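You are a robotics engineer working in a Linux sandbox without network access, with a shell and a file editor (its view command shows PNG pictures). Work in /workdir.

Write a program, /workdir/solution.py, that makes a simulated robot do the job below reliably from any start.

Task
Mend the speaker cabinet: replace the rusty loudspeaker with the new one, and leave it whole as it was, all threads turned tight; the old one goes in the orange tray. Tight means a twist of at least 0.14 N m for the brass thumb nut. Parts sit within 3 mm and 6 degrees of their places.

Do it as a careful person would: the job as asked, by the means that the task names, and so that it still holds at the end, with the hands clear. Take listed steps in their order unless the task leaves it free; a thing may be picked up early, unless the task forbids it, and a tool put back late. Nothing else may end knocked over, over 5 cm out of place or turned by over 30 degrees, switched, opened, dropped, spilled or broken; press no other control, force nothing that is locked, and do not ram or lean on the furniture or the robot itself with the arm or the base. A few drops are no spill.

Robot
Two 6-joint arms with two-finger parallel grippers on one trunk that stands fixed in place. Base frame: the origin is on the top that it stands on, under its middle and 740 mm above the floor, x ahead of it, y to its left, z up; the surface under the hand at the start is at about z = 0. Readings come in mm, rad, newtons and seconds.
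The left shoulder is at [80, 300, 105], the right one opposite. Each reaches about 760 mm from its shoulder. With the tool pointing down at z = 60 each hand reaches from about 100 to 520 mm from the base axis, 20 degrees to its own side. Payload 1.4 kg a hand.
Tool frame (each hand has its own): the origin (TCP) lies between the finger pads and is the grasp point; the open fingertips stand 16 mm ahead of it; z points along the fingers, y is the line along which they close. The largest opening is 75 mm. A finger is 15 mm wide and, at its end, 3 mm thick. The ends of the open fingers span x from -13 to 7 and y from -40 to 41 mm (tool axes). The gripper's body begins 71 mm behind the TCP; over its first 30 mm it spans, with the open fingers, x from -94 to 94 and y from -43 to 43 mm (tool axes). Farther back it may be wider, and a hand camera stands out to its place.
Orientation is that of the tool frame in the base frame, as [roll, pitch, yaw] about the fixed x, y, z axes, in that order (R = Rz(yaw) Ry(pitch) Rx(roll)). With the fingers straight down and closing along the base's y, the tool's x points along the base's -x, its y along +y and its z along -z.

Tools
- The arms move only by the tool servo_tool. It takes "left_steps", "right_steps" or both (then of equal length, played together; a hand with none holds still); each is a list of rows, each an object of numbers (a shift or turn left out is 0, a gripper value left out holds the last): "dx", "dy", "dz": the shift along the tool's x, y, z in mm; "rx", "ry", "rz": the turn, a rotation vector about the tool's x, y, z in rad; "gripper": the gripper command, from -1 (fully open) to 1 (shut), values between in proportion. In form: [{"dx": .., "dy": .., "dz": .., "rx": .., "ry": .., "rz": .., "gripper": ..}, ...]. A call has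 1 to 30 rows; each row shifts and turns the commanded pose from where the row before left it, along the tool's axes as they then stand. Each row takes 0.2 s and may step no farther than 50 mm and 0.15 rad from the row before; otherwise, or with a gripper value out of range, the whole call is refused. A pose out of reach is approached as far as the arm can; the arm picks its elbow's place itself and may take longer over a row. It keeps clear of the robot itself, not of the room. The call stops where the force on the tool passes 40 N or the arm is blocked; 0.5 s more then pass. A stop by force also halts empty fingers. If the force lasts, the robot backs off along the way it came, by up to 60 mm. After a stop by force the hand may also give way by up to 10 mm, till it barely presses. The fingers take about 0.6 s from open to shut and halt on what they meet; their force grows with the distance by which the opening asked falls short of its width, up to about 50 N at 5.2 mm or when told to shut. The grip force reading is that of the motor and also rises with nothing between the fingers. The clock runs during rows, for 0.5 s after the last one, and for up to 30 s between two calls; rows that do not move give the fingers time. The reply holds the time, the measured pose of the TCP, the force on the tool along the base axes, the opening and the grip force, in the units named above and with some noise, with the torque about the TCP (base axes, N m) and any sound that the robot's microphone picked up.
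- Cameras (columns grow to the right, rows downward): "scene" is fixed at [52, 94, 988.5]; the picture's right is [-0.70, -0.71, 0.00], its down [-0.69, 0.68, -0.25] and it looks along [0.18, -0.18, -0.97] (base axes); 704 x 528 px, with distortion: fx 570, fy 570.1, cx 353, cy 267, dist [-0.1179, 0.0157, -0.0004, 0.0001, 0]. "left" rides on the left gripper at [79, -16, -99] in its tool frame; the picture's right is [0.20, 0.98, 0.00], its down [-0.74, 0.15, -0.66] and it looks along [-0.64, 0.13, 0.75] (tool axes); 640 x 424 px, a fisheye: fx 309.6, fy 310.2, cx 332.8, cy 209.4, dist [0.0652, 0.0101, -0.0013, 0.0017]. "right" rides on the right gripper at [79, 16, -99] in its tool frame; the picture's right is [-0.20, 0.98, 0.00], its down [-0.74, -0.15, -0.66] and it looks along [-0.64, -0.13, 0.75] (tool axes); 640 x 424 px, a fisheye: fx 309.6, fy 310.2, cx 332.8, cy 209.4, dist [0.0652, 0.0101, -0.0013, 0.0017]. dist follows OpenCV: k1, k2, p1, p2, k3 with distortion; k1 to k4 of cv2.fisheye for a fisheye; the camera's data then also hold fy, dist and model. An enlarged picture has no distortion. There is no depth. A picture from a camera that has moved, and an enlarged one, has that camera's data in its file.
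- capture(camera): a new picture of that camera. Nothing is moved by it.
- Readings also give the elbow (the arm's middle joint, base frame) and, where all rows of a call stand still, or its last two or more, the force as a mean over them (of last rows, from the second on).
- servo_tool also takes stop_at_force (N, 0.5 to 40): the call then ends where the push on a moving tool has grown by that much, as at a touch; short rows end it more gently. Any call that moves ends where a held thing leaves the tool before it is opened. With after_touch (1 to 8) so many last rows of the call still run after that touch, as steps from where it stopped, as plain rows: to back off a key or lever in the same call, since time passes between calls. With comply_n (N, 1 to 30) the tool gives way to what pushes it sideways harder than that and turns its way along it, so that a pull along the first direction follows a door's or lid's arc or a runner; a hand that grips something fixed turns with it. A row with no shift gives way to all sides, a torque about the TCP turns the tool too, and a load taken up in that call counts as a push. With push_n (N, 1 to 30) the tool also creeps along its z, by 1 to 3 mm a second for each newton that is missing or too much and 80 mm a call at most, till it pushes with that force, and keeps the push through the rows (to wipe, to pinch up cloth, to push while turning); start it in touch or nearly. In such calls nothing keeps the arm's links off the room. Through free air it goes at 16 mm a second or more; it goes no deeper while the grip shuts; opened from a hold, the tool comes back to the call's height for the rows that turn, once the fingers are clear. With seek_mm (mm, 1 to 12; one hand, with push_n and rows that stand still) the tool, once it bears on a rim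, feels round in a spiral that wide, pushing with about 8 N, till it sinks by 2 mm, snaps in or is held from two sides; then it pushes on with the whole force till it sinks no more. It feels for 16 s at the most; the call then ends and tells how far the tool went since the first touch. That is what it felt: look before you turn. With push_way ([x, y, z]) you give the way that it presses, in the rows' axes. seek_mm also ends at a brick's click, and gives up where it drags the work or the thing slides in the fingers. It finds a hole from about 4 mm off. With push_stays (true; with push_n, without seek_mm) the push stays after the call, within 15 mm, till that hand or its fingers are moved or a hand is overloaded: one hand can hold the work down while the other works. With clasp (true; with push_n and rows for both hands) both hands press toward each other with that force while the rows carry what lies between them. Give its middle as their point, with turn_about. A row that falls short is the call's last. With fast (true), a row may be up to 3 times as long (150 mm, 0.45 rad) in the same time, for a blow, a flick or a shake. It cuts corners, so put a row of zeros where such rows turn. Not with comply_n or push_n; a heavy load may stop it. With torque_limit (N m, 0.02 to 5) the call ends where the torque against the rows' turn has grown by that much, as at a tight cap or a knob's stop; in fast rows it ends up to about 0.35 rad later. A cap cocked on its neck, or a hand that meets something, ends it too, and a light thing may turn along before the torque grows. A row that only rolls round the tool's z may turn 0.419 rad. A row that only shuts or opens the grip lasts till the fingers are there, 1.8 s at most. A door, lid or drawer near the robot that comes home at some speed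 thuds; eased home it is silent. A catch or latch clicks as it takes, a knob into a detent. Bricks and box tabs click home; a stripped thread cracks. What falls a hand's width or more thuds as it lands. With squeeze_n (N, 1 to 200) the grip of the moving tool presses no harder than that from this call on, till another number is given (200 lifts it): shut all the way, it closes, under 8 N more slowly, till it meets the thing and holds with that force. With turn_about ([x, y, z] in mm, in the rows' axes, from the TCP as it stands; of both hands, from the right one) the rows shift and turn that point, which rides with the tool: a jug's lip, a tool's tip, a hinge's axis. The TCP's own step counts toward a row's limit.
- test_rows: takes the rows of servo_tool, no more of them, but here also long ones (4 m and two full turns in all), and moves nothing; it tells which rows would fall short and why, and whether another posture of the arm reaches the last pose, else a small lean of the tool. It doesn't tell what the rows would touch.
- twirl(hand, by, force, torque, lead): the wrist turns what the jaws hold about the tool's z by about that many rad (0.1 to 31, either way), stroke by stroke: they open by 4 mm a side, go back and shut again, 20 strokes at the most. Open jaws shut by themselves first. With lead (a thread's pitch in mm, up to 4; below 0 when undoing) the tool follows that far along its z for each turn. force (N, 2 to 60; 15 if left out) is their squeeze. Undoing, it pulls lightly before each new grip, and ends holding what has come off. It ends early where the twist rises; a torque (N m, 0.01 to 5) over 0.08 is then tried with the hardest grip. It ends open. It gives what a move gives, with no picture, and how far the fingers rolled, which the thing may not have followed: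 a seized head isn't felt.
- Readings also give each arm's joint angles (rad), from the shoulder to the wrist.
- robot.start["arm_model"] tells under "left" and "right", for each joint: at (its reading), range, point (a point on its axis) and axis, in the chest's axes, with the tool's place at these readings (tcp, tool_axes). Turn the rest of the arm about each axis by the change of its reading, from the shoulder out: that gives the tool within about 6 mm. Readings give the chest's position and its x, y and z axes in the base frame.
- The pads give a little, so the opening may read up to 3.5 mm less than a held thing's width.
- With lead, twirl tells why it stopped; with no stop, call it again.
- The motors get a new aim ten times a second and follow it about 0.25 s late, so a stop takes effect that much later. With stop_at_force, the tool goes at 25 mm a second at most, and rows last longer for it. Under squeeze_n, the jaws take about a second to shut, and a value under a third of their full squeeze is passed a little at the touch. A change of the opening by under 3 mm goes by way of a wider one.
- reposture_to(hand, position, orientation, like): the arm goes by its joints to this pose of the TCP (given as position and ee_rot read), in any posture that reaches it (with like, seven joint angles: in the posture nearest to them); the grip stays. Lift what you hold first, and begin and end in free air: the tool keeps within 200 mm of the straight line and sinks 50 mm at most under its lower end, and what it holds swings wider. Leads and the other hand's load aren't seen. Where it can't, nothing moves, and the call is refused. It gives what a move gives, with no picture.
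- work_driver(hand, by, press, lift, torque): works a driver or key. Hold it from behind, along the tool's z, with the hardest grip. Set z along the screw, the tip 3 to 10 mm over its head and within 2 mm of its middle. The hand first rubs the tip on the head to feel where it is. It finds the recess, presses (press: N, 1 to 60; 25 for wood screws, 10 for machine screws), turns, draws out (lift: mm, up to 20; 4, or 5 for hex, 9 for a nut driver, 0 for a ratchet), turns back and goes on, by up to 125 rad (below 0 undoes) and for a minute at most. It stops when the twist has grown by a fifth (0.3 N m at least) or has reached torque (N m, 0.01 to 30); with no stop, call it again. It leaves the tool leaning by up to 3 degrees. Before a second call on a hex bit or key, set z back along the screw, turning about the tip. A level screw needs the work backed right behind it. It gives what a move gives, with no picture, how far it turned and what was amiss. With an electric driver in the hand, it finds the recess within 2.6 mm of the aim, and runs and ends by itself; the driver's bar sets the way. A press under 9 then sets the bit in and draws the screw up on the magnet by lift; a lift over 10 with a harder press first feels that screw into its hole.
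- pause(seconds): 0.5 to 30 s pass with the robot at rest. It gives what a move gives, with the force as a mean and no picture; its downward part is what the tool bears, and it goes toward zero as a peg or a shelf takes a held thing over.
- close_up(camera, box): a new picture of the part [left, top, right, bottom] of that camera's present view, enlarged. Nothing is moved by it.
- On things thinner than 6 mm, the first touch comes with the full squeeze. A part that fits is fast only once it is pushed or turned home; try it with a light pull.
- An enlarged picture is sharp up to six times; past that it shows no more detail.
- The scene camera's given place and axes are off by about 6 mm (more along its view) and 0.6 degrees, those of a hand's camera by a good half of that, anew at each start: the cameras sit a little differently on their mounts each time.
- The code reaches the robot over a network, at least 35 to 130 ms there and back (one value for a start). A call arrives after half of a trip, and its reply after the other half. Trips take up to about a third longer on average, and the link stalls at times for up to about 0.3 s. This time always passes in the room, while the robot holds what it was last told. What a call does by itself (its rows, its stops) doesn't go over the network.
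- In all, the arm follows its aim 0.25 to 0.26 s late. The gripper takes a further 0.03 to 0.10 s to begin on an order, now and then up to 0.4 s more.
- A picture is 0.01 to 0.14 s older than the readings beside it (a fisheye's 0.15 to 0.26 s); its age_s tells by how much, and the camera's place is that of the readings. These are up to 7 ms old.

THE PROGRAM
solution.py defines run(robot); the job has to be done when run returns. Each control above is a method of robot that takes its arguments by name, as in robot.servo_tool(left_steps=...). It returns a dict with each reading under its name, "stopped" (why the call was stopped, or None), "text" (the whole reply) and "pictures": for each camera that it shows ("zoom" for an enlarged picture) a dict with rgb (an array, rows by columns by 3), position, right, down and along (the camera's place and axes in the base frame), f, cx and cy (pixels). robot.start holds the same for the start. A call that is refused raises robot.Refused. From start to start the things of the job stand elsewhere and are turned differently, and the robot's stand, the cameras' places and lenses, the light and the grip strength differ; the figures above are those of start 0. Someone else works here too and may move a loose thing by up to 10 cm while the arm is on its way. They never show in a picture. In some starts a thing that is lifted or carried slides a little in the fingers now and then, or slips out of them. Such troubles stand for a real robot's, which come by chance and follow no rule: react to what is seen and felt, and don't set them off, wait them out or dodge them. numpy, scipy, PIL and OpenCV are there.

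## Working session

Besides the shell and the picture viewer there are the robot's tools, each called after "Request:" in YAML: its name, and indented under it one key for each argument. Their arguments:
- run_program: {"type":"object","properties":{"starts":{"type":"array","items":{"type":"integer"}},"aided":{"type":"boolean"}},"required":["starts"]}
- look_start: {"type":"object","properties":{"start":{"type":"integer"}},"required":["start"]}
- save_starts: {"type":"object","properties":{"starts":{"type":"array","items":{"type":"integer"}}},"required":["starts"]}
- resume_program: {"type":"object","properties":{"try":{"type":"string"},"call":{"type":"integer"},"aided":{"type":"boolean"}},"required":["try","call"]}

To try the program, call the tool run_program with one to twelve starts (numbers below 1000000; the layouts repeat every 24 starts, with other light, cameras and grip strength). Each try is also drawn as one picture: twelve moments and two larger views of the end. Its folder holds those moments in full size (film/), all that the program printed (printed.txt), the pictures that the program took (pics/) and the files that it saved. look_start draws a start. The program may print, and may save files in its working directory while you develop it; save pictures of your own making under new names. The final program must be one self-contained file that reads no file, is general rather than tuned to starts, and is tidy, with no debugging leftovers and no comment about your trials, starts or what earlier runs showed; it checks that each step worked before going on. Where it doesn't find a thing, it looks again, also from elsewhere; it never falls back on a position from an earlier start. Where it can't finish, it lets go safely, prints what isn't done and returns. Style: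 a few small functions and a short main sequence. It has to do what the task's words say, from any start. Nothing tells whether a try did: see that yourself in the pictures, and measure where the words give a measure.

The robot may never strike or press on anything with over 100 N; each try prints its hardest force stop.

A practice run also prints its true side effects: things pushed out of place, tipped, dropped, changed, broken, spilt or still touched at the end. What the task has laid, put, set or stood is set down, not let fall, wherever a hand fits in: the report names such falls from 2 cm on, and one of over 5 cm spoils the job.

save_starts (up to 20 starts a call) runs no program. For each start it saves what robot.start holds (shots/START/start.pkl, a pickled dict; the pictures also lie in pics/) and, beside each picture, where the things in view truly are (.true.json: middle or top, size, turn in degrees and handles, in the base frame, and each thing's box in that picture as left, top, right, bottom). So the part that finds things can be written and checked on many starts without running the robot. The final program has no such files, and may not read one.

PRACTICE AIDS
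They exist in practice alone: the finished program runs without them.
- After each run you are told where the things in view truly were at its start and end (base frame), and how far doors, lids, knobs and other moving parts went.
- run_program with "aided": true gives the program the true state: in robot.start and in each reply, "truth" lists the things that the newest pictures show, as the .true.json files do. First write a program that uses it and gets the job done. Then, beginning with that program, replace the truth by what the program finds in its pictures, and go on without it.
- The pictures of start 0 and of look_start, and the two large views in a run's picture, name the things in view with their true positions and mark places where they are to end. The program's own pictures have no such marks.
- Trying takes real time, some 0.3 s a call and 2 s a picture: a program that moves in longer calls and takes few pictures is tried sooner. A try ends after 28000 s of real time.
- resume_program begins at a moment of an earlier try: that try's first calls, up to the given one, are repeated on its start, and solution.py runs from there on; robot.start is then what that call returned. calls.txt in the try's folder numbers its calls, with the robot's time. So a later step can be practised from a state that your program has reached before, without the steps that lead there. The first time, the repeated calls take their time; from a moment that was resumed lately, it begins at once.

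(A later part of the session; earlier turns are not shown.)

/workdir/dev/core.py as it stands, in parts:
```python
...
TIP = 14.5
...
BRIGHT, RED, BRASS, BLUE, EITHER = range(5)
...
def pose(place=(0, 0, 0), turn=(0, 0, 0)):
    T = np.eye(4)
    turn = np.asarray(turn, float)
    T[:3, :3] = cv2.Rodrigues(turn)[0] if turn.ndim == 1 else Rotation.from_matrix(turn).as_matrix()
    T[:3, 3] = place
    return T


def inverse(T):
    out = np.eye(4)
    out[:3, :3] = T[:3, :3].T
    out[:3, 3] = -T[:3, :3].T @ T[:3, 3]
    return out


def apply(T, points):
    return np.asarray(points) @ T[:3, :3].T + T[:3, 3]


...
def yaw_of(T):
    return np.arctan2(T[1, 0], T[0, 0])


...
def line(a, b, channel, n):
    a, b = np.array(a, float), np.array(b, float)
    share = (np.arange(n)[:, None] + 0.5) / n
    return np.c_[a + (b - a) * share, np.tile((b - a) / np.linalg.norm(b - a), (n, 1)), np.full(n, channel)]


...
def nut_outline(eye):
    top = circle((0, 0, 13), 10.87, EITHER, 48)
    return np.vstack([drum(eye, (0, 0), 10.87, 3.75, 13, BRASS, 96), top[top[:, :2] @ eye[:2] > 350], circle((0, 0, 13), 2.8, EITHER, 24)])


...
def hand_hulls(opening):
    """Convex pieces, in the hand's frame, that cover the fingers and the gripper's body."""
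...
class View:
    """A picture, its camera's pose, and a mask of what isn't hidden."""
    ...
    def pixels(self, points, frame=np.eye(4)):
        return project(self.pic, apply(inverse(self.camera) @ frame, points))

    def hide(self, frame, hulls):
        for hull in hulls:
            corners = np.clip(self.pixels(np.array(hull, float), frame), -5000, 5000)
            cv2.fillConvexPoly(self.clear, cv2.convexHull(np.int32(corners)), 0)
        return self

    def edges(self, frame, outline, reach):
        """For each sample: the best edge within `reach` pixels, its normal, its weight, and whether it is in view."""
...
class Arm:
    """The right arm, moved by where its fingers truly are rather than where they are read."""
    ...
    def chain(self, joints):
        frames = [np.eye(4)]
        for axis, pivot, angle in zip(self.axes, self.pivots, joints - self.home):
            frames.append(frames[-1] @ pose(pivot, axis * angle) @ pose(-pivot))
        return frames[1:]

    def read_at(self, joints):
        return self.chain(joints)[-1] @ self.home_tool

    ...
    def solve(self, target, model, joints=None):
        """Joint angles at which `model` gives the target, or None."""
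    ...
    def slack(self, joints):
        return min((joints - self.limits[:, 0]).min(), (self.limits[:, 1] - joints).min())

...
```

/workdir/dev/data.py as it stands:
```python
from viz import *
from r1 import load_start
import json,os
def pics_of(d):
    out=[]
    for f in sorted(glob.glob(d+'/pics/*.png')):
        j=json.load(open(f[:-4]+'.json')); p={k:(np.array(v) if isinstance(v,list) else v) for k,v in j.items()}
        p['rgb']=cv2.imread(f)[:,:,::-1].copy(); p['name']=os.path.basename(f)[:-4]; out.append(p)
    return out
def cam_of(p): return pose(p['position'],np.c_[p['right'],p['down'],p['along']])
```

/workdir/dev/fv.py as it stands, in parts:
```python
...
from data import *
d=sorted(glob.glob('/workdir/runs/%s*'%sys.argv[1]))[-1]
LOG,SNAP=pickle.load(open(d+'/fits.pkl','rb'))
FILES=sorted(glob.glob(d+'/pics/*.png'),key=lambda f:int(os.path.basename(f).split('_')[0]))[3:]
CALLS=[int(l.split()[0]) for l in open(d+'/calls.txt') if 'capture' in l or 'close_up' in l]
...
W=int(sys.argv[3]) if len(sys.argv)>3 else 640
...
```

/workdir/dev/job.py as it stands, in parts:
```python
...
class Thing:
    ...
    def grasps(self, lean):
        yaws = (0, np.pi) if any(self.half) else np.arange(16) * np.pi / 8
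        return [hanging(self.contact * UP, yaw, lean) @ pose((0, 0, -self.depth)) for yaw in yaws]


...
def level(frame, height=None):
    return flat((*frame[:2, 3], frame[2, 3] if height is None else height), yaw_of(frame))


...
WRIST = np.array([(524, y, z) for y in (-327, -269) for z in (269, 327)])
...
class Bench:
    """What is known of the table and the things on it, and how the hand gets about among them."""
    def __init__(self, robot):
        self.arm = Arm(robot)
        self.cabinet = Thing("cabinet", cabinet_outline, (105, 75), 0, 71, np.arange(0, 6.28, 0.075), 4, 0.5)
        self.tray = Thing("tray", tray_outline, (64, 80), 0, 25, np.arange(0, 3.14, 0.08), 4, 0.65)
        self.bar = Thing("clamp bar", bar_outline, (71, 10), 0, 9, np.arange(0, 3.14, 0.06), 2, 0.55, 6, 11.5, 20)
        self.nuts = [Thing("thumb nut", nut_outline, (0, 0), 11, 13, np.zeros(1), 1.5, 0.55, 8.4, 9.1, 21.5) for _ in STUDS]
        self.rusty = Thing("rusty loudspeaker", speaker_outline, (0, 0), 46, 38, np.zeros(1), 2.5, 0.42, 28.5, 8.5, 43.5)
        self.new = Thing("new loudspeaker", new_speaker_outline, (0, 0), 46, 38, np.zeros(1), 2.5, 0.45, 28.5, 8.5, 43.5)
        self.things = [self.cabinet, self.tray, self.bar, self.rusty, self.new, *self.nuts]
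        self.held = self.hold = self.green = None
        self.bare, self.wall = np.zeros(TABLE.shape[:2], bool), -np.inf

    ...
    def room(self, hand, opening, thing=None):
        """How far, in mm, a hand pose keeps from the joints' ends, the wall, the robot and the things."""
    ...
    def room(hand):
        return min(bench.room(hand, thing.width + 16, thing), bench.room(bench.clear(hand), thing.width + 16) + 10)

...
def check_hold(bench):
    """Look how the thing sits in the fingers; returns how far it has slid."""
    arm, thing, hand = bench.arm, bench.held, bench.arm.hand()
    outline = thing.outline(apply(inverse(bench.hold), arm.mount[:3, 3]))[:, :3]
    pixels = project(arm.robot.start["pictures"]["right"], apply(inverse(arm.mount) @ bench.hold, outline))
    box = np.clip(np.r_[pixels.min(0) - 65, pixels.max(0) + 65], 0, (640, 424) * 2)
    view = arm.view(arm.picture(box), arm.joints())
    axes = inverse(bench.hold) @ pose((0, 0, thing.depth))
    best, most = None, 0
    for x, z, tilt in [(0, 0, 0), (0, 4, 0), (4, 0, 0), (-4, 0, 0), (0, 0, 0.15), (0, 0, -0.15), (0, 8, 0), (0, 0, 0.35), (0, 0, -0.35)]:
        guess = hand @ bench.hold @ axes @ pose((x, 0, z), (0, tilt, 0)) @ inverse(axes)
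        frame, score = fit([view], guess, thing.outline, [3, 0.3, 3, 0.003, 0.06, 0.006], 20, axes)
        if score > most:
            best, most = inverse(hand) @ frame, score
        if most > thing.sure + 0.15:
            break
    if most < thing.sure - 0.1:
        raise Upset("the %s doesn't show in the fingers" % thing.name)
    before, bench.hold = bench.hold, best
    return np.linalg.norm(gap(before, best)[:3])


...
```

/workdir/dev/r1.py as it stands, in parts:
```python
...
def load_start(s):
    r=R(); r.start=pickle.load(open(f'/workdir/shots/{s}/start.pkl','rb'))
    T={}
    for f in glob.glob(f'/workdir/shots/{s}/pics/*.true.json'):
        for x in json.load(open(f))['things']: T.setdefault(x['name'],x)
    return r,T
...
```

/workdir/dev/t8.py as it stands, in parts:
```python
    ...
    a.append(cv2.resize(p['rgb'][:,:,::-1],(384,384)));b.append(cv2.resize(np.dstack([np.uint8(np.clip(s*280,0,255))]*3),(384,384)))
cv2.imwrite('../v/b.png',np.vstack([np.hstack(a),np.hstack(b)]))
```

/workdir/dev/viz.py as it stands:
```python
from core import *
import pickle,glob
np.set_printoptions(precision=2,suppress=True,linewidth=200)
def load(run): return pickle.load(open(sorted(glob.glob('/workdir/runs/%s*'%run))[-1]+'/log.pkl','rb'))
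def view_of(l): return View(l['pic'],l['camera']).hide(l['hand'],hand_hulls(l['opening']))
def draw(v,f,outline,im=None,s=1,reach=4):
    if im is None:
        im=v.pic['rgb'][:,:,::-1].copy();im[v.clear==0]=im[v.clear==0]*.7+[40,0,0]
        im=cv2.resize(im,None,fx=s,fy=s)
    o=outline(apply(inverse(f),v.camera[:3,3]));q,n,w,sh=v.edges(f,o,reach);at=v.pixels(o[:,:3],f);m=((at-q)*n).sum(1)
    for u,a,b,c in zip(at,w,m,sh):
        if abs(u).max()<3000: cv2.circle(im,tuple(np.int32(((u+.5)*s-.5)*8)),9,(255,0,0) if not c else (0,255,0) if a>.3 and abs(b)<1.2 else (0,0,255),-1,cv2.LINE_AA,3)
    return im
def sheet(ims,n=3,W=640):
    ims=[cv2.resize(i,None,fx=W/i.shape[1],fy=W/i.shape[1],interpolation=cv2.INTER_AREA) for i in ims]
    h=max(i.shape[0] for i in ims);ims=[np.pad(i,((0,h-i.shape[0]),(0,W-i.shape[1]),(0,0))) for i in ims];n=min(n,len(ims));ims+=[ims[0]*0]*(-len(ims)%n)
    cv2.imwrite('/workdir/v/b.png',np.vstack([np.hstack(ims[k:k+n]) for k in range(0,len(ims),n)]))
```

View /workdir/v/b.png

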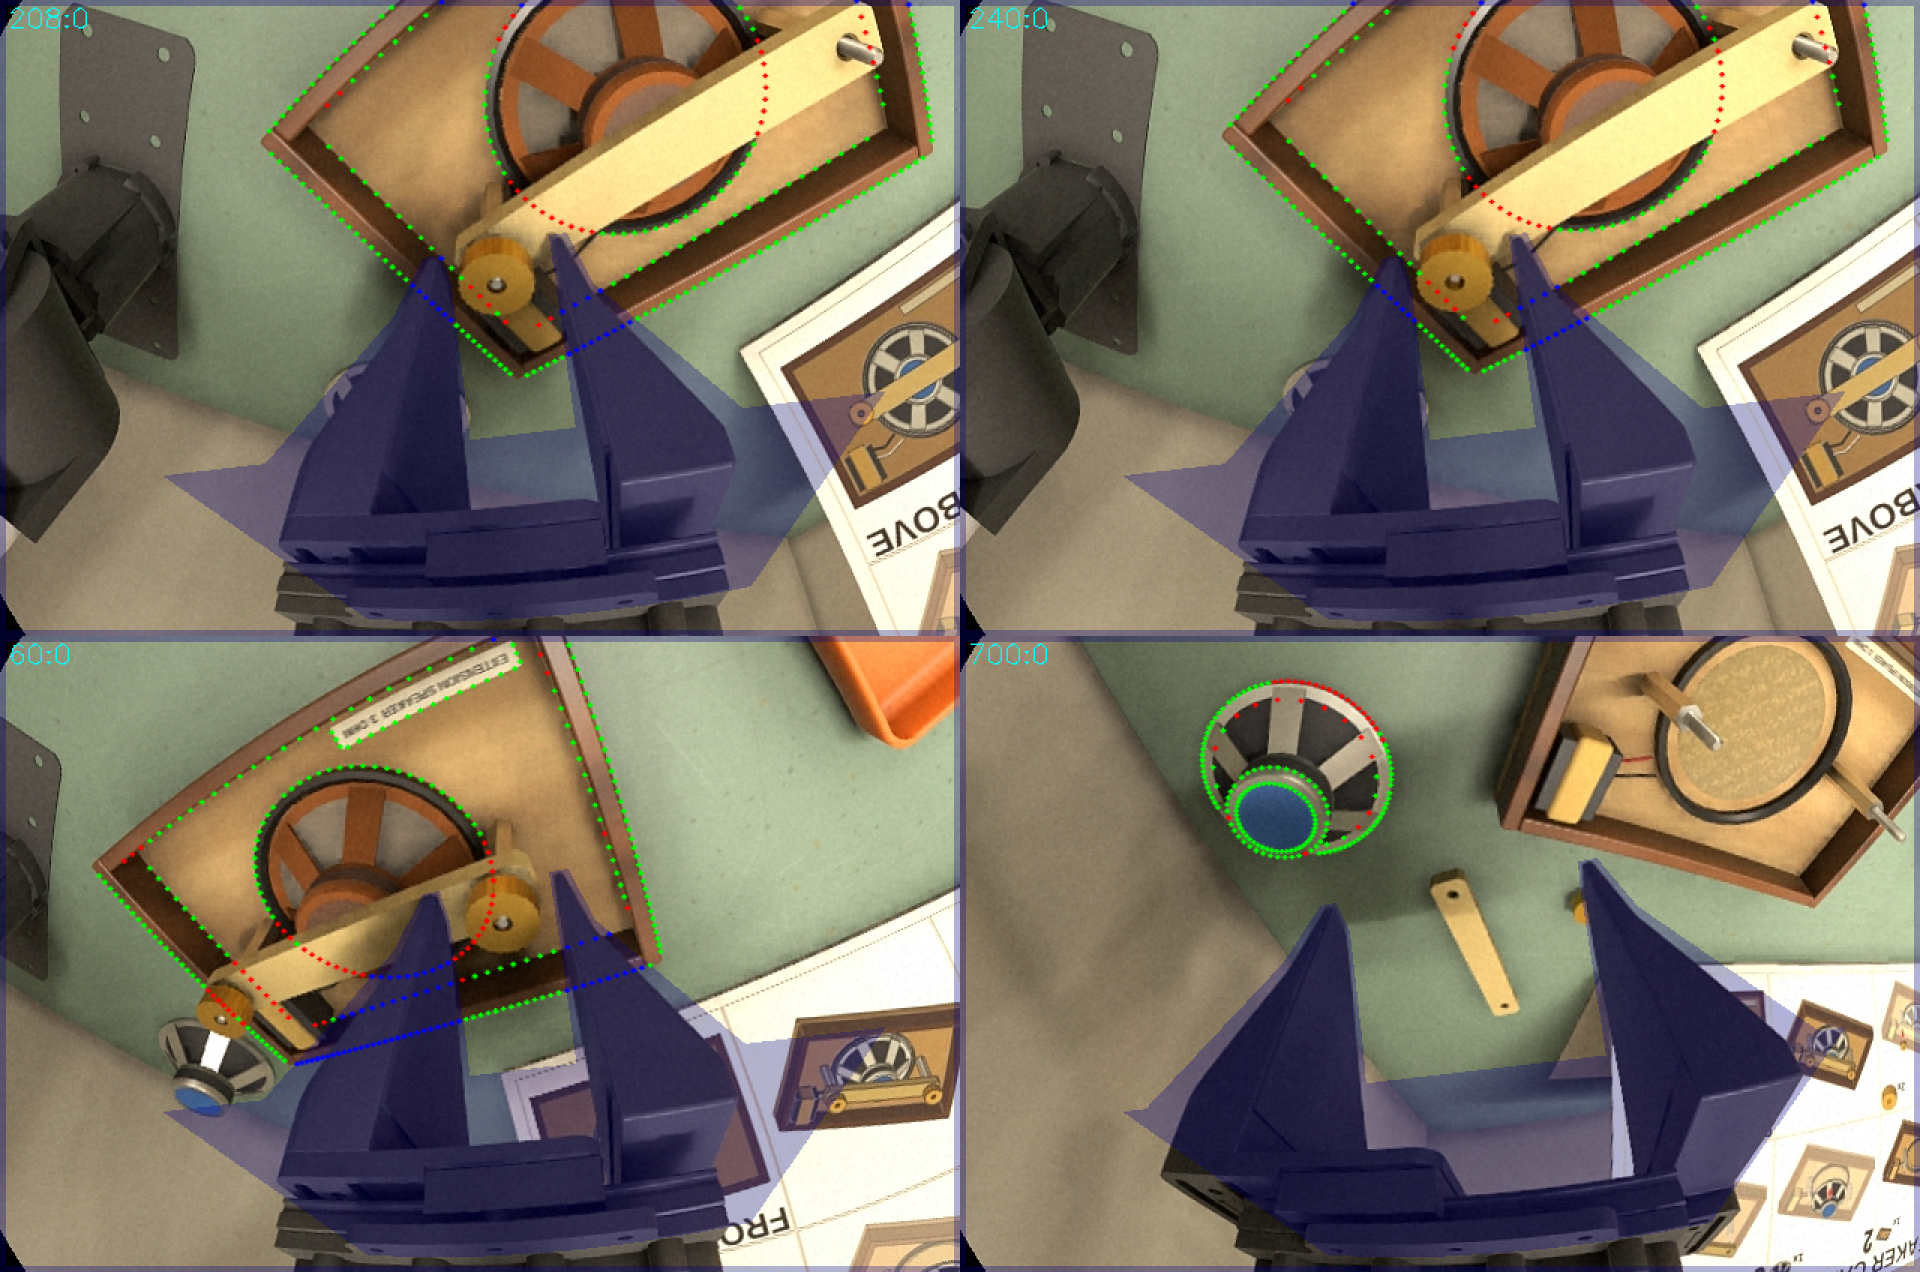

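```bash
cd /workdir/dev; sed -i "s#glob.glob('/workdir/runs/%s\*'%sys.argv\[1\]))\[-1\]#glob.glob('/workdir/runs/%s*'%sys.argv[1]))[0]#" fv.py; for d in ../runs/022_start0 ../runs/023_start{1,2,5,7,22}; do echo == $d; grep "> put\|lower\|!" $d/trace.txt | awk '/> put/{printf "\n%s %s: ", $5, $6; next} /lower/{n=split($0,a,"["); printf " [%s [%s |", a[n-1], a[n]; next} {printf " !"}' | tail -4; echo; done
cat > off.py <<'E'
import pickle,glob,numpy as np
from r1 import load_start
exec(open('/workdir/dev/core.py').read()+open('/workdir/dev/job.py').read())
np.set_printoptions(precision=1,suppress=True,linewidth=200)
def bench_at(run,start,step):
    LOG,SNAP=pickle.load(open(f'/workdir/runs/{run}_start{start}/fits.pkl','rb'))
    r,T=load_start(start%24); b=Bench(r); s=SNAP[step][2]
    b.arm.errors,b.arm.mount,b.bare,b.wall,b.green=s['errors'],s['mount'],s['bare'],s['wall'],s['green']
    for t,p in zip(b.things,s['poses']): t.pose=p
    return b
E
cat > o1.py <<'E'
from off import *
b=bench_at('023',15,5); t=b.new; arm=b.arm; print(t.pose[:3,3],b.wall,[(x.name,x.pose[:3,3]) for x in b.things])
def terms(hand,opening,thing):
    joints = arm.solve(hand, arm.true_at)
    if joints is None: return None
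    body = [(-94, y, z) for y in (-43, 43) for z in (-71, -101)] + [(96, 16, -99), (79, 33, -99), (79, -1, -99), (83, 16, -82)]
    for side in (-1, 1):
        body += [(x, side * (opening / 2 + y), z) for x, y, z in ((6, 4, TIP), (-5, 4, TIP), (-26, 5, -5), (8, 9, -20), (10, 21, -71))]
    P=apply(hand, body); W=apply(hand @ inverse(arm.read_at(joints)) @ arm.chain(joints)[3], WRIST)
    return np.array([300*arm.slack(joints),P[:,1].min()-b.wall,W[:,1].min()-b.wall,joints[5]])
for lean in (0,.2,.42,.55):
    print(lean)
    for k,g in enumerate(t.grasps(lean)): h=level(t.pose)@g; print('  ',k,round(np.degrees(yaw_of(h))),terms(h,t.width+16,t),round(b.room(h,t.width+16,t)))
E
python3 o1.py
```

```text
== ../runs/022_start0
Place[ 0.:  [ 0.2  0.6 -1.6]7.0  [ 0.1  0.8 -2.9]16.7 |
Place[ 0.:  [-0.4  0.2 -0.6]3.0  [-0.4  0.3 -2.2]11.3 |
Place[-60. 0.:  [ 0.9  0.8 -2.7]7.0  [ 0.8  0.6 -3.2]11.5 |
Place[60. 0.:  [ 0.1  1.2 -1.2]3.2  [ 0.3  0.9 -1.7]10.1 |
== ../runs/023_start1
Place[ 0.:  [-0.  -0.5 -1.3]2.9  [-0.  -0.  -1.8]10.4 |
Place[ 0.:  [0.1 0.  1.1]1.4  [-0.2 -0.7 -0.9]9.3 |
Place[-60. 0.:  [ 0.9  0.3 -0.7]1.6  [ 1.1 -0.3 -1.6]12.7 |
Place[60. 0.:  [-0.2 -0.2  0.1]0.6  [-0.   0.4 -0.6]13.2 |
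== ../runs/023_start2
Place[ 0.:  [ 0.   0.1 -0.6]5.4  [-1.8  0.7 -3.1]23.1 |
Place[ 0.:  [0.1 0.6 0.7]0.5  [-0.5 -0.4 -0.4]15.9 |
Place[-60. 0.:  [ 1.1  1.  -1.4]3.8  [ 1.   0.9 -2. ]16.0 |
Place[60. 0.:  [0.6 0.9 0.1]2.4  [ 0.1  0.1 -0.4]13.7 |
== ../runs/023_start5
Place[ 0.:  [ 0.8 -0.2 -0.1]-0.9  [ 0.5 -0.1 -2.1]6.3 |
Place[ 0.:  [ 0.1  0.2 -0.8]1.3  [ 0.   0.1 -2.5]12.0 |
Place[-60. 0.:  [ 0.2 -0.   1.5]0.4  [ 0.6 -0.  -0.2]8.0 |
Place[60. 0.:  [ 0.6 -0.   1.9]-1.5  [ 1.  -0.4 -0.6]6.9 |
== ../runs/023_start7
Place[ 0.:  [-0.1  0.2  0.9]-1.6  [-0.1 -0.  -1.2]7.2 |
Place[ 0.:  [-0.1 -0.3  2.5]0.2  [-0.3  0.5 -1.3]7.6 |
Place[-60. 0.:  [-2.   0.1  8.4]0.6  [-1.6 -0.2  7.7]9.8 | [0.5 0.6 1.3]1.3  [ 0.5 -0.3 -0.5]8.2 |
Place[60. 0.:  [0.5 0.5 1.4]0.2  [ 0.4 -0.6 -0.8]7.3 |
== ../runs/023_start22
Place[ 0.:  [ 0.6  0.3 -0.2]-1.3  [ 0.2  0.5 -1.3]7.3 |
Place[ 0.:  [ 0.  -0.1  0.3]-0.8  [-0.2  0.1 -0.4]10.1 |
Place[-60. 0.:  [-1.1  0.5  7.8]2.9  [-1.2  0.1  6.9]8.9 | [ 0.6 -0.2 -0.5]2.8  [ 0.7  0.4 -1.2]16.5 |
Place[60. 0.:  [ 0.7 -0.5 -0.4]2.9  [ 0.  -0.8 -1.2]15.3 |
[ 239.1 -376.     0.5] -440.0 [('cabinet', array([ 250.8, -157.1,    0.7])), ('tray', array([280.9,  98.5,   3.9])), ('clamp bar', array([ 387. , -312.8,    1. ])), ('rusty loudspeaker', array([279.4,  96.7,   7.6])), ('new loudspeaker', array([ 239.1, -376. ,    0.5])), ('thumb nut', array([ 139.6, -103. ,    0. ])), ('thumb nut', array([ 355.6, -240.2,    0. ]))]
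0
   0 159 [172.  -10.1 -92.9  -0. ] -93
   1 -179 [171.6  13.  -74.8  -0.4] -76
   2 -156 [170.7  13.5 -56.4  -0.7] -58
   3 -134 [168.5   5.6 -40.5  -1. ] -43
   4 -111 [164.4 -19.7 -30.   -1.4] -33
   5 -89 [ 81.6 -32.3 -26.9  -1.8] -36
   6 -66 [-47.4 -30.3 -32.1  -2.2] -52
   7 -44 [-189.2  -14.4  -44.5   -2.7] -195
   8 -21 [-309.1    4.7  -61.1    3.1] -315
   9 1 [-158.3   13.5  -78.3    2.6] -164
   10 24 [-16.7 -13.3 -94.2   2.1] -98
   11 46 [ 112.1  -33.7 -107.6    1.7] -111
   12 69 [ 164.9  -39.2 -116.9    1.3] -119
   13 91 [ 168.9  -31.  -120.5    0.9] -122
   14 114 [ 171.   -39.4 -117.4    0.6] -119
   15 136 [ 171.8  -32.  -107.8    0.3] -108
0.2
   0 159 [194.3  -3.7 -81.   -0. ] -81
   1 -179 [194.9  12.7 -77.4  -0.4] -78
   2 -156 [196.4   7.2 -73.6  -0.8] -75
   3 -134 [179.9  -8.4 -70.2  -1.2] -73
   4 -111 [145.1 -37.9 -68.5  -1.6] -72
   5 -89 [ 24.2 -51.8 -68.6  -2. ] -73
   6 -66 [-97.5 -48.1 -70.   -2.4] -102
   7 -44 [-219.   -28.1  -72.4   -2.8] -225
   8 -21 [-309.2   -2.5  -75.5    3.1] -315
   9 1 [-188.2   13.9  -78.8    2.7] -194
   10 24 [-66.7  -6.2 -81.8   2.3] -86
   11 46 [ 55.  -20.9 -84.    1.9] -88
   12 69 [158.9 -22.7 -84.9   1.5] -88
   13 91 [181.  -13.3 -86.    1.1] -88
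   14 114 [196.  -23.2 -85.7   0.7] -87
   15 136 [194.7 -19.8 -84.    0.3] -85
0.42
   0 159 [142.3   4.6 -67.6  -0. ] -68
   1 -179 [147.6  12.3 -80.3  -0.5] -81
   2 -156 [162.2   0.8 -91.7  -0.9] -94
   3 -134 [183.1 -20.5 -99.9  -1.4] -103
   4 -111 [  79.8  -52.8 -107.1   -1.8] -111
   5 -89 [ -39.7  -67.8 -110.6   -2.2] -115
   6 -66 [-147.5  -62.7 -108.4   -2.6] -153
   7 -44 [-246.2  -40.  -101.2   -2.9] -252
   8 -21 [-309.3   -8.7  -90.3    3.1] -315
   9 1 [-215.4   14.2  -77.3    2.8] -221
   10 24 [-116.6    3.1  -64.1    2.4] -122
   11 46 [ -8.6  -4.3 -52.6   2.1] -57
   12 69 [110.9  -1.3 -44.7   1.7] -48
   13 91 [182.3   9.6 -42.5   1.3] -45
   14 114 [161.5  -2.2 -46.8   0.8] -48
   15 136 [147.2  -4.  -55.7   0.4] -56
0.55
   0 159 [111.6  10.  -59.3  -0. ] -59
   1 -179 [120.1  12.1 -81.1  -0.5] -82
   2 -156 [ 143.7   -2.6 -100.2   -1. ] -102
   3 -134 [ 171.8  -26.  -113.7   -1.5] -117
   4 -111 [  37.6  -58.9 -127.6   -1.9] -131
   5 -89 [ -77.3  -74.4 -132.9   -2.3] -138
   6 -66 [-174.6  -68.7 -129.    -2.6] -180
   7 -44 [-260.1  -45.2 -116.9   -2.9] -266
   8 -21 [-309.3  -11.4  -98.3    3.1] -316
   9 1 [-229.4   14.4  -75.9    2.8] -235
   10 24 [-143.7    9.1  -52.9    2.5] -149
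   11 46 [-46.1   6.4 -32.7   2.2] -51
   12 69 [ 69.   12.5 -18.9   1.8] -23
   13 91 [175.8  24.4 -14.1   1.4] -17
   14 114 [142.8  11.3 -21.2   0.9] -23
   15 136 [119.6   6.3 -37.7   0.4] -39
```

```bash
cd /workdir/dev; cat > o2.py <<'E'
from off import *
b=bench_at('023',15,5); t=b.new; arm=b.arm
print(arm.pivots,arm.axes,arm.home,arm.home_tool,arm.errors*1, sep='\n')
np.set_printoptions(precision=2)
for k in (0,5,13):
    h=level(t.pose)@t.grasps(0)[k]; q=arm.solve(h,arm.true_at); print(k,q,h[:3,3],arm.read_at(q)[:3,3]); print(apply(arm.chain(q)[3],WRIST)); print(apply(h@inverse(arm.read_at(q))@arm.chain(q)[3],WRIST))
E
python3 o2.py; ls ../runs/023_start15 ../runs/023_start15/film
```

```text
[[  60.  -300.    64.2]
 [  79.5 -295.8  105.1]
 [ 186.7 -272.7  345.3]
 [ 431.9 -220.   371.6]
 [ 470.8 -211.7  297.8]
 [ 432.3 -219.8  262.3]]
[[ 0.   0.   1. ]
 [-0.2  1.   0. ]
 [-0.2  1.   0. ]
 [-0.2  1.   0. ]
 [-1.  -0.2 -0. ]
 [ 0.   0.  -1. ]]
[0.2 0.4 1.3 1.4 1.6 0.2]
[[  -1.    -0.     0.   388.6]
 [  -0.     1.     0.  -219.4]
 [  -0.     0.    -1.   131.2]
 [   0.     0.     0.     1. ]]
[-0.   0.  -0.  -0.  -0.   0.  -0.4 -6.3 -1.9 -0.  -0.  -0.   0.1  0.  -0.4  0.  -0.   0.  -0.  -0. ]
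0 [-0.38 -0.06  2.25  0.96  1.58 -0.05] [ 239.14 -375.99   37.52] [ 237.03 -374.35   36.27]
[[ 297.41 -526.83  172.89]
 [ 297.99 -527.05  230.89]
 [ 329.55 -478.55  172.76]
 [ 330.13 -478.77  230.76]]
[[ 291.13 -532.14  173.44]
 [ 291.02 -532.88  231.43]
 [ 325.37 -485.33  174.1 ]
 [ 325.26 -486.07  232.1 ]]
5 [-0.15 -0.3   2.44  1.01  1.58 -1.79] [ 239.14 -375.99   37.52] [ 240.24 -372.82   36.88]
[[ 286.06 -459.39  173.56]
 [ 286.46 -459.45  231.56]
 [ 306.56 -405.14  173.47]
 [ 306.97 -405.2   231.47]]
[[ 280.26 -466.15  173.38]
 [ 280.31 -466.92  231.37]
 [ 303.14 -412.85  174.07]
 [ 303.19 -413.63  232.07]]
13 [-0.57 -0.16  2.33  0.97  1.58  0.94] [ 239.14 -375.99   37.52] [ 235.27 -372.25   35.46]
[[ 230.19 -555.36  172.78]
 [ 230.67 -555.67  230.78]
 [ 270.94 -514.09  172.66]
 [ 271.42 -514.4   230.66]]
[[ 224.18 -559.71  173.31]
 [ 223.89 -560.46  231.3 ]
 [ 266.71 -520.27  174.03]
 [ 266.42 -521.03  232.03]]
../runs/023_start15:
calls.txt
film
film.png
fits.pkl
pics
printed.txt
solution.py
trace.txt

../runs/023_start15/film:
00_0s.png
01_27s.png
02_55s.png
03_78s.png
04_100s.png
05_126s.png
06_167s.png
07_208s.png
08_260s.png
09_325s.png
10_422s.png
11_510s.png
```

```bash
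cd /workdir/dev; cat > o2.py <<'E'
from off import *
np.set_printoptions(precision=2)
for s in range(24):
    r,T=load_start(s); arm=Arm(r); print(s,arm.home,arm.home_tool[:3,3],arm.pivots[0],arm.pivots[4],arm.axes[4], 'L',r.start['left_position'])
E
python3 o2.py; cat ../runs/023_start15/calls.txt | head -3
```

```text
0 [ 0.    0.43  1.27  1.43  1.56 -0.01] [ 398.3 -297.7  131.2] [  59.9 -299.7   64.2] [ 481.3 -298.2  297.7] [-1. -0. -0.] L [399.2, 297.0, 118.8]
1 [-1.03  0.02  1.78  1.33  1.58 -1.03] [ 158.6 -539.8  131. ] [  60.1 -300.    64.1] [ 223.7 -572.5  297.3] [-0.51  0.86 -0.  ] L [399.0, 297.5, 120.2]
2 [0.   0.43 1.27 1.44 1.57 0.01] [ 398.1 -297.6  130.8] [  60. -300.   64.] [ 481.4 -298.3  297.2] [-1. -0. -0.] L [396.8, 297.2, 131.9]
3 [0.   0.43 1.27 1.44 1.57 0.01] [ 397.  -297.3  131.3] [  60.  -299.9   64.1] [ 481.  -298.   297.3] [-1. -0.  0.] L [399.2, 297.7, 123.3]
4 [ 0.    0.43  1.27  1.43  1.56 -0.  ] [ 399.4 -297.8  131. ] [  60.1 -300.    64.1] [ 481.8 -298.5  297.8] [-1.   -0.   -0.01] L [397.8, 298.2, 137.2]
5 [0.   0.43 1.27 1.43 1.57 0.01] [ 399.7 -297.3  131. ] [  59.8 -299.9   64.3] [ 481.6 -298.   298.1] [-1.   -0.   -0.01] L [399.7, 297.5, 121.5]
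6 [0.   0.43 1.27 1.44 1.57 0.01] [ 397.3 -297.9  131.6] [  59.9 -300.1   64.1] [ 481.1 -298.6  297.8] [-1. -0.  0.] L [398.8, 297.3, 132.6]
7 [0.   0.43 1.27 1.44 1.57 0.01] [ 397.7 -297.3  131.2] [  60.  -300.    64.1] [ 481.3 -298.2  297.4] [-1. -0.  0.] L [398.0, 297.3, 139.7]
8 [0.   0.43 1.27 1.43 1.57 0.01] [ 399.9 -297.4  130.6] [  59.9 -300.    64.2] [ 482.  -298.1  297.6] [-1.   -0.   -0.01] L [398.0, 297.5, 126.4]
9 [-1.03  0.02  1.78  1.34  1.58 -1.02] [ 158.5 -539.5  131.9] [  60.  -300.1   64.2] [ 223.6 -572.4  298.1] [-0.52  0.86 -0.  ] L [399.0, 297.6, 133.6]
10 [0.   0.43 1.27 1.44 1.57 0.01] [ 398.  -297.2  131. ] [  60.  -300.    64.2] [ 481.5 -298.1  297.4] [-1. -0. -0.] L [399.5, 297.3, 118.5]
11 [0.   0.43 1.27 1.44 1.57 0.01] [ 397.4 -297.7  131.5] [  59.9 -300.    64. ] [ 481.2 -298.2  297.7] [-1. -0.  0.] L [397.5, 297.5, 132.6]
12 [0.   0.43 1.27 1.43 1.57 0.01] [ 398.4 -297.6  130.9] [  59.9 -299.9   64. ] [ 481.5 -298.4  297.4] [-1. -0. -0.] L [398.8, 297.6, 131.9]
13 [0.   0.43 1.27 1.43 1.56 0.  ] [ 399.8 -297.2  130.7] [  60.  -299.9   64. ] [ 481.9 -298.   297.6] [-1.   -0.   -0.01] L [399.0, 297.0, 131.6]
14 [0.   0.43 1.27 1.43 1.57 0.01] [ 398.8 -297.5  131.2] [  60.1 -300.    64.3] [ 481.7 -298.5  297.8] [-1. -0. -0.] L [397.3, 297.5, 132.2]
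15 [0.21 0.43 1.28 1.43 1.57 0.21] [ 388.6 -219.4  131.2] [  60.  -300.    64.2] [ 470.8 -211.7  297.8] [-0.98 -0.21 -0.  ] L [398.7, 298.0, 131.8]
16 [0.   0.43 1.27 1.43 1.57 0.01] [ 399.4 -297.7  130.9] [  60.  -299.9   64.1] [ 481.7 -298.2  297.8] [-1.   -0.   -0.01] L [399.1, 297.0, 124.2]
17 [0.   0.43 1.27 1.43 1.57 0.01] [ 400.  -297.7  130.9] [  60.1 -300.    64.2] [ 481.9 -298.7  298. ] [-1.   -0.   -0.01] L [398.9, 297.0, 119.5]
18 [0.   0.43 1.27 1.43 1.57 0.01] [ 399.2 -297.7  131.2] [  59.9 -300.2   64.2] [ 481.6 -298.4  298. ] [-1.   -0.   -0.01] L [398.3, 297.1, 135.6]
19 [0.   0.43 1.27 1.44 1.56 0.01] [ 397.8 -297.3  131.2] [  60.  -300.2   64.3] [ 481.4 -298.3  297.5] [-1. -0.  0.] L [397.0, 297.0, 132.6]
20 [0.   0.43 1.27 1.43 1.57 0.01] [ 398.3 -297.7  131.2] [  59.9 -300.1   64.2] [ 481.3 -298.2  297.7] [-1. -0. -0.] L [399.4, 297.2, 124.0]
21 [0.   0.43 1.27 1.44 1.56 0.01] [ 397.7 -297.3  131.3] [  60.  -300.2   64.2] [ 481.2 -298.3  297.6] [-1. -0. -0.] L [398.7, 297.6, 125.8]
22 [0.   0.43 1.27 1.43 1.57 0.01] [ 399.6 -297.6  130.5] [  59.9 -300.1   64. ] [ 481.9 -298.4  297.5] [-1.   -0.   -0.01] L [396.9, 297.3, 129.7]
23 [0.   0.43 1.27 1.44 1.57 0.01] [ 397.1 -297.9  131.7] [  60.  -300.1   64.1] [ 481.1 -298.6  297.7] [-1. -0.  0.] L [398.2, 297.5, 135.4]
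1 2.9 s servo_tool
2 3.0 s capture
3 3.1 s close_up
```

View /workdir/runs/023_start15/film.png

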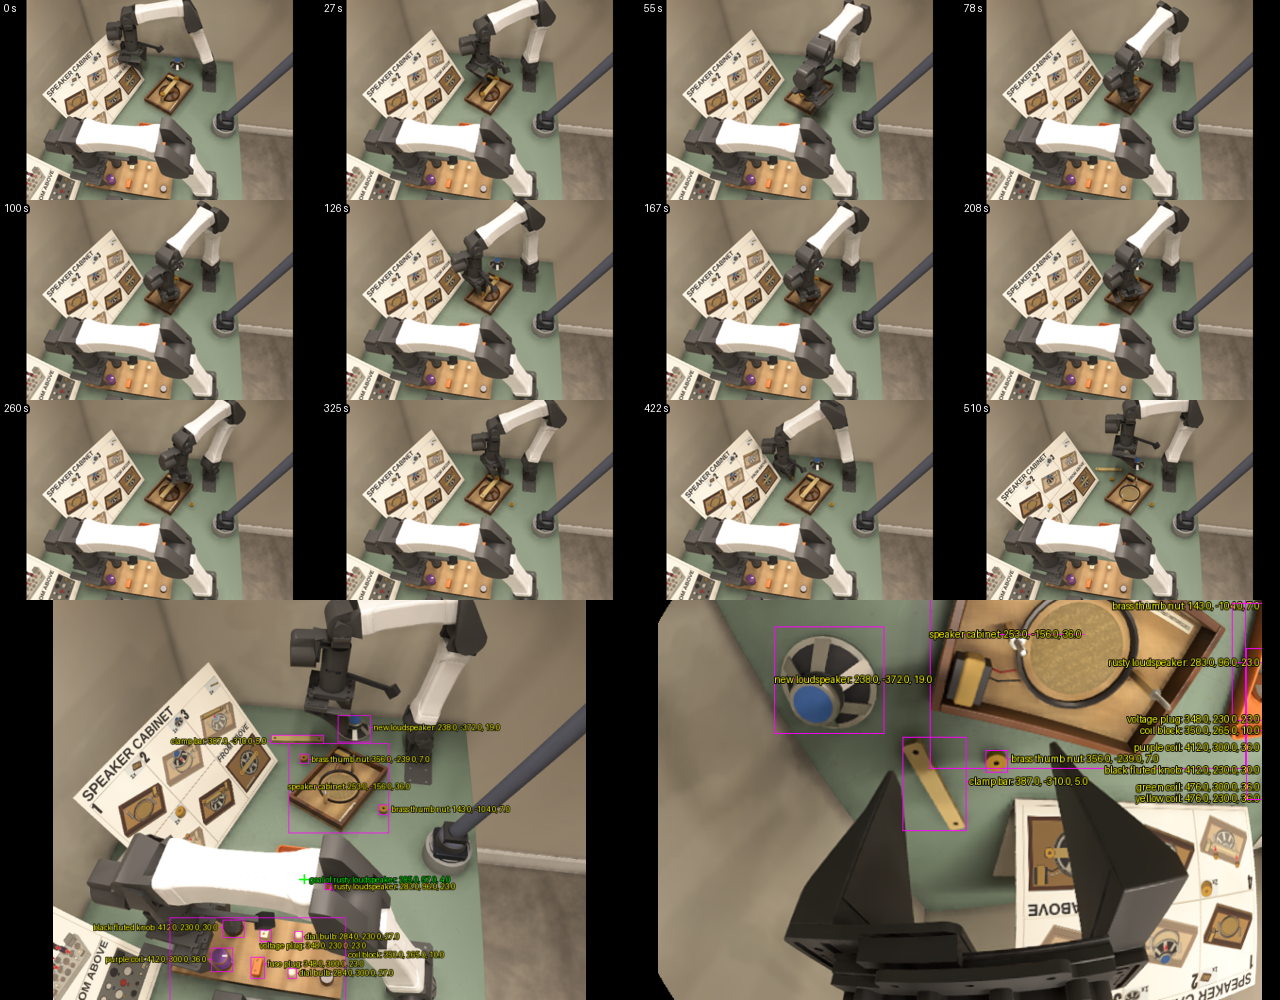

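```bash
cd /workdir/dev; cat > logs.py <<'E'
from off import *
import os,json,cv2
class Run:
    def __init__(s,d):
        s.d=d; s.LOG,s.SNAP=pickle.load(open(d+'/fits.pkl','rb'))
        s.FILES=sorted(glob.glob(d+'/pics/*.png'),key=lambda f:int(os.path.basename(f).split('_')[0]))[3:]
        s.CALLS=[int(l.split()[0]) for l in open(d+'/calls.txt') if 'capture' in l or 'close_up' in l]; s.last=(None,None)
    def pic(s,i):
        if s.last[0]==i: return s.last[1]
        f=s.FILES[s.CALLS.index(i)]; j=json.load(open(f[:-4]+'.json')); p={k:(np.array(v) if isinstance(v,list) else v) for k,v in j.items()}
        p['rgb']=cv2.imread(f)[:,:,::-1].copy(); s.last=(i,p); return p
    def view(s,l): return View(s.pic(l['id']),l['camera']).hide(l['hand'],hand_hulls(l['opening']))
E
cat > o3.py <<'E'
from logs import *
rows=[]
for d in sorted(glob.glob('/workdir/runs/02[23]_*')):
    R=Run(d); L=[l for l in R.LOG if l['outline']=='nut_outline']
    good=np.array([l['frame'][:3,3] for l in L if l['score']>.68]).reshape(-1,3)
    for l in L:
        v=R.view(l); f=l['frame']; o=nut_outline(apply(inverse(f),v.camera[:3,3])); q,n,w,sh=v.edges(f,o,3); m=abs(((v.pixels(o[:,:3],f)-q)*n).sum(1))
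        den=max(sh.sum(),.35*len(sh)); br=o[:,6]==BRASS
        true=len(good) and (np.linalg.norm(good-f[:3,3],axis=1)<3.5).any()
        rows.append((d[-12:],l['id'],true,'dist' in v.pic and v.pic.get('model')=='fisheye',(w*(m<1.2)).sum()/den,(w*(m<np.where(br,2,1.2))).sum()/den,(w*(m<np.where(br,2.5,1.2))).sum()/den,(w*(m<1.8)).sum()/den,f[:3,3].round().tolist(),len([x for x in L if x['id']==l['id']])))
pickle.dump(rows,open('/tmp/rows.pkl','wb'))
np.set_printoptions(precision=2)
for fish in (True,False):
  for true in (True,False):
    A=np.array([r[4:8] for r in rows if bool(r[2])==true and bool(r[3])==fish])
    if len(A): print(fish,true,len(A)); print(np.percentile(A,[0,2,10,50,90,98,100],axis=0).T)
for r in sorted([r for r in rows if not r[2] and r[3]],key=lambda r:-r[5])[:25]: print(r[:2],np.array(r[4:8]),r[8:])
E
python3 o3.py
```

```text
True True 820
[[0.44 0.55 0.63 0.78 0.91 1.   1.  ]
 [0.7  0.76 0.81 0.9  0.98 1.   1.  ]
 [0.78 0.83 0.87 0.94 0.99 1.   1.  ]
 [0.57 0.75 0.8  0.9  0.99 1.   1.  ]]
True False 34
[[0.11 0.12 0.16 0.36 0.52 0.58 0.61]
 [0.11 0.12 0.19 0.42 0.69 0.75 0.82]
 [0.13 0.14 0.27 0.45 0.9  0.93 0.94]
 [0.15 0.15 0.22 0.42 0.69 0.76 0.79]]
False True 54
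[[0.7  0.7  0.75 0.82 0.88 0.93 0.93]
 [0.81 0.82 0.9  0.94 0.99 1.   1.  ]
 [0.88 0.88 0.91 0.95 1.   1.   1.  ]
 [0.81 0.84 0.9  0.96 1.   1.   1.  ]]
('s/023_start2', 184) [0.55 0.82 0.94 0.79] ([364.0, -355.0, 12.0], 5)
('s/023_start2', 330) [0.56 0.72 0.85 0.74] ([362.0, -355.0, 12.0], 3)
('s/023_start7', 189) [0.51 0.7  0.91 0.7 ] ([372.0, -330.0, 12.0], 5)
('s/023_start7', 272) [0.52 0.7  0.89 0.67] ([372.0, -330.0, 12.0], 5)
('s/023_start7', 334) [0.49 0.69 0.92 0.65] ([373.0, -331.0, 12.0], 5)
('s/022_start0', 306) [0.61 0.69 0.71 0.7 ] ([348.0, -172.0, -3.0], 4)
('s/023_start7', 332) [0.48 0.68 0.92 0.65] ([373.0, -331.0, 12.0], 5)
('s/022_start0', 308) [0.52 0.64 0.74 0.66] ([348.0, -173.0, -1.0], 3)
('/023_start15', 40) [0.48 0.6  0.63 0.64] ([309.0, -8.0, 58.0], 3)
('/023_start15', 162) [0.39 0.57 0.59 0.57] ([235.0, -132.0, 63.0], 3)
('/023_start15', 153) [0.52 0.56 0.64 0.58] ([306.0, -13.0, 63.0], 3)
('s/023_start3', 245) [0.49 0.55 0.58 0.57] ([209.0, 64.0, 63.0], 4)
('s/023_start1', 529) [0.39 0.47 0.52 0.51] ([208.0, -405.0, 12.0], 3)
('s/023_start3', 206) [0.44 0.47 0.51 0.52] ([207.0, 64.0, 63.0], 6)
('s/023_start3', 350) [0.42 0.46 0.49 0.5 ] ([207.0, 64.0, 63.0], 4)
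('s/023_start5', 674) [0.4  0.45 0.5  0.51] ([264.0, -473.0, 12.0], 3)
('s/022_start0', 306) [0.33 0.42 0.55 0.42] ([343.0, -174.0, 12.0], 4)
('s/023_start3', 206) [0.39 0.42 0.42 0.42] ([283.0, -193.0, 12.0], 6)
('s/023_start7', 515) [0.29 0.35 0.37 0.38] ([376.0, -329.0, 12.0], 5)
('s/023_start3', 245) [0.31 0.35 0.36 0.38] ([208.0, -6.0, 63.0], 4)
('s/023_start3', 144) [0.33 0.34 0.36 0.37] ([209.0, -6.0, 63.0], 3)
('s/023_start3', 292) [0.31 0.34 0.35 0.35] ([208.0, -6.0, 63.0], 3)
('s/023_start3', 206) [0.32 0.33 0.34 0.35] ([207.0, -5.0, 63.0], 6)
('s/023_start7', 515) [0.28 0.33 0.36 0.36] ([383.0, -378.0, 12.0], 5)
('s/023_start3', 40) [0.31 0.33 0.35 0.36] ([209.0, -2.0, 58.0], 4)
```

```bash
cd /workdir/dev; cat > o4.py <<'E'
from logs import *
ims=[]
for s in range(24):
    r,T=load_start(s); ims.append(cv2.resize(r.start['pictures']['scene']['rgb'][:,:,::-1],None,fx=.45,fy=.45,interpolation=cv2.INTER_AREA)); cv2.putText(ims[-1],str(s),(3,18),0,.7,(0,255,255),2)
cv2.imwrite('../v/b.png',np.vstack([np.hstack(ims[k:k+6]) for k in range(0,24,6)]))
r,T=load_start(15); print([(k,v.get('centre',v.get('top'))) for k,v in T.items()])
E
python3 o4.py
```

```text
[('speaker cabinet', [254.0, -156.0, 36.0]), ('new loudspeaker', [238.0, -372.0, 19.0]), ('clamp bar', [254.0, -156.0, 53.0]), ('brass thumb nut', [280.0, -102.0, 64.0]), ('rusty loudspeaker', [254.0, -156.0, 30.0]), ('orange tray', [285.0, 97.0, 4.0]), ('purple coil', [412.0, 300.0, 36.0]), ('fuse plug', [348.0, 300.0, 23.0]), ('green coil', [476.0, 300.0, 36.0]), ('black fluted knob', [412.0, 230.0, 30.0]), ('voltage plug', [348.0, 230.0, 23.0]), ('yellow coil', [476.0, 230.0, 36.0]), ('coil block', [350.0, 265.0, 10.0]), ('dial bulb', [284.0, 300.0, 27.0])]
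```

View /workdir/v/b.png

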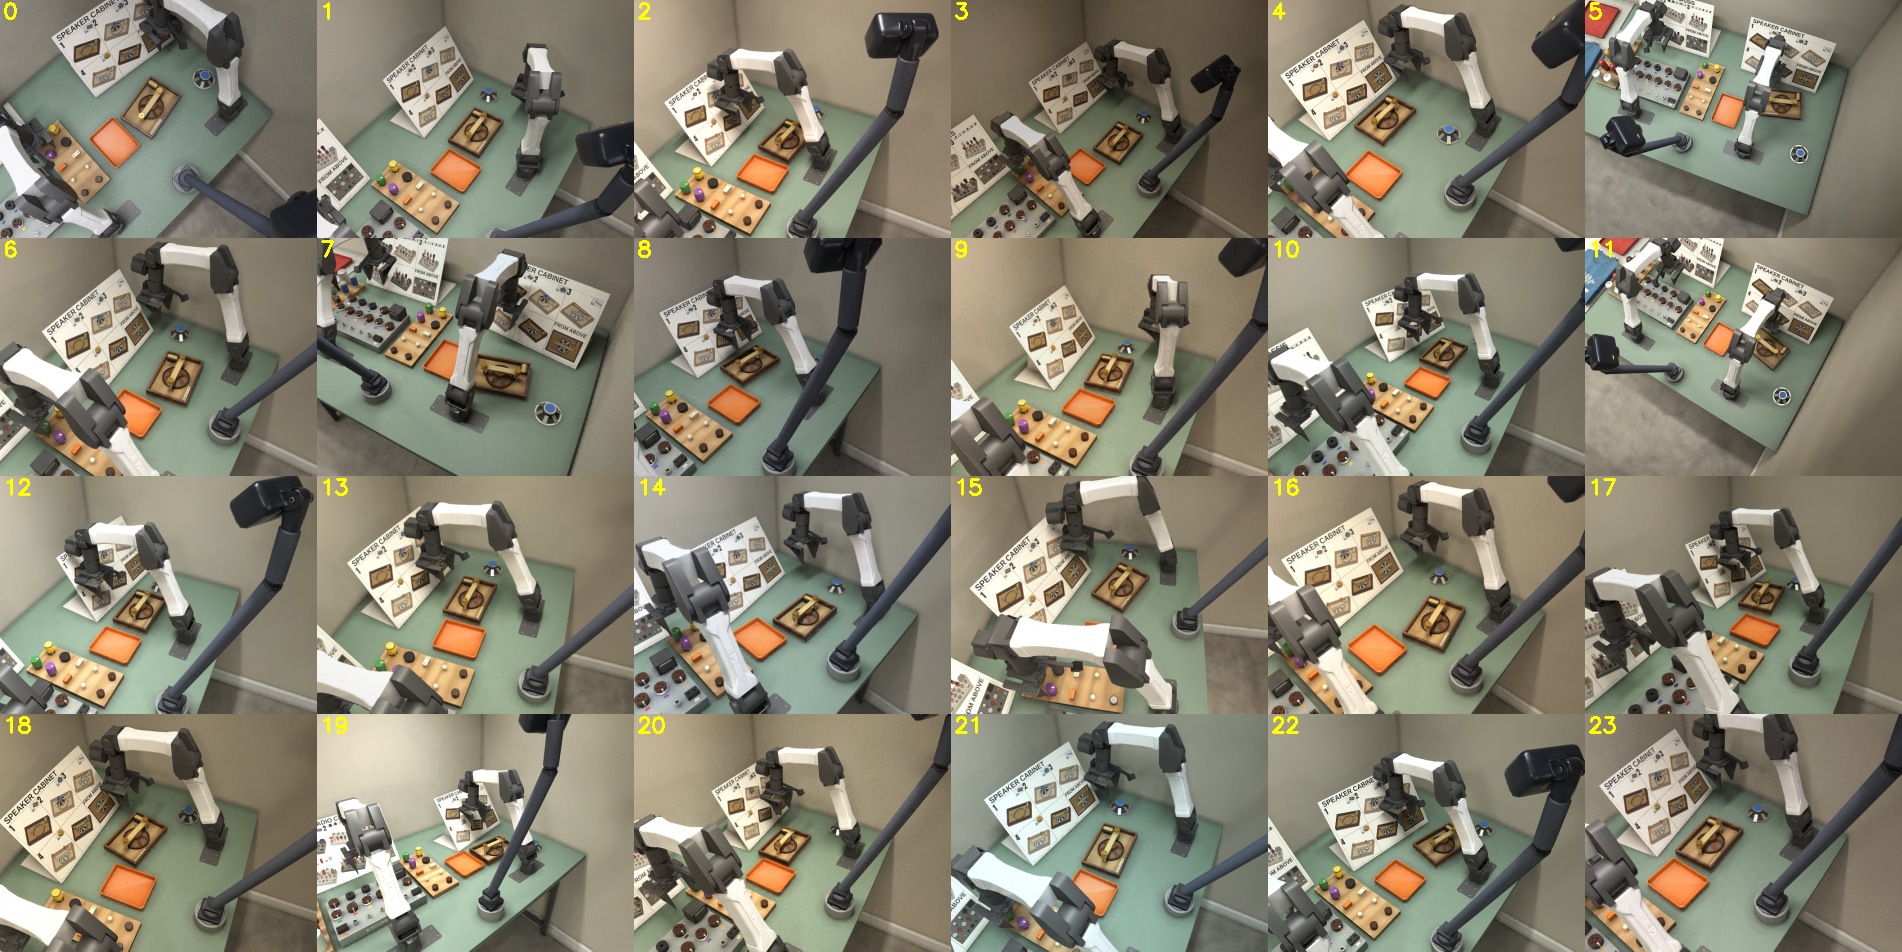

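```bash
cd /workdir/dev; cat > o5.py <<'E'
from logs import *
from data import cam_of
from scipy.optimize import least_squares
ims=[]
for s in (1,9,4):
    r,T=load_start(s); im=r.start['pictures']['scene']['rgb'][:,:,::-1].copy(); print(s,T['speaker cabinet']['centre'])
    im=cv2.resize(im[:320,:400],None,fx=1.6,fy=1.6)
    for k in range(0,400,20):
        cv2.line(im,(int(k*1.6),0),(int(k*1.6),6),(0,0,255)); cv2.line(im,(0,int(k*1.6)),(6,int(k*1.6)),(0,0,255))
    ims.append(im)
cv2.imwrite('../v/b.png',np.hstack(ims))
E
python3 o5.py
```

```text
1 [323.0, -352.0, 36.0]
9 [306.0, -363.0, 36.0]
4 [410.0, -122.0, 36.0]
```

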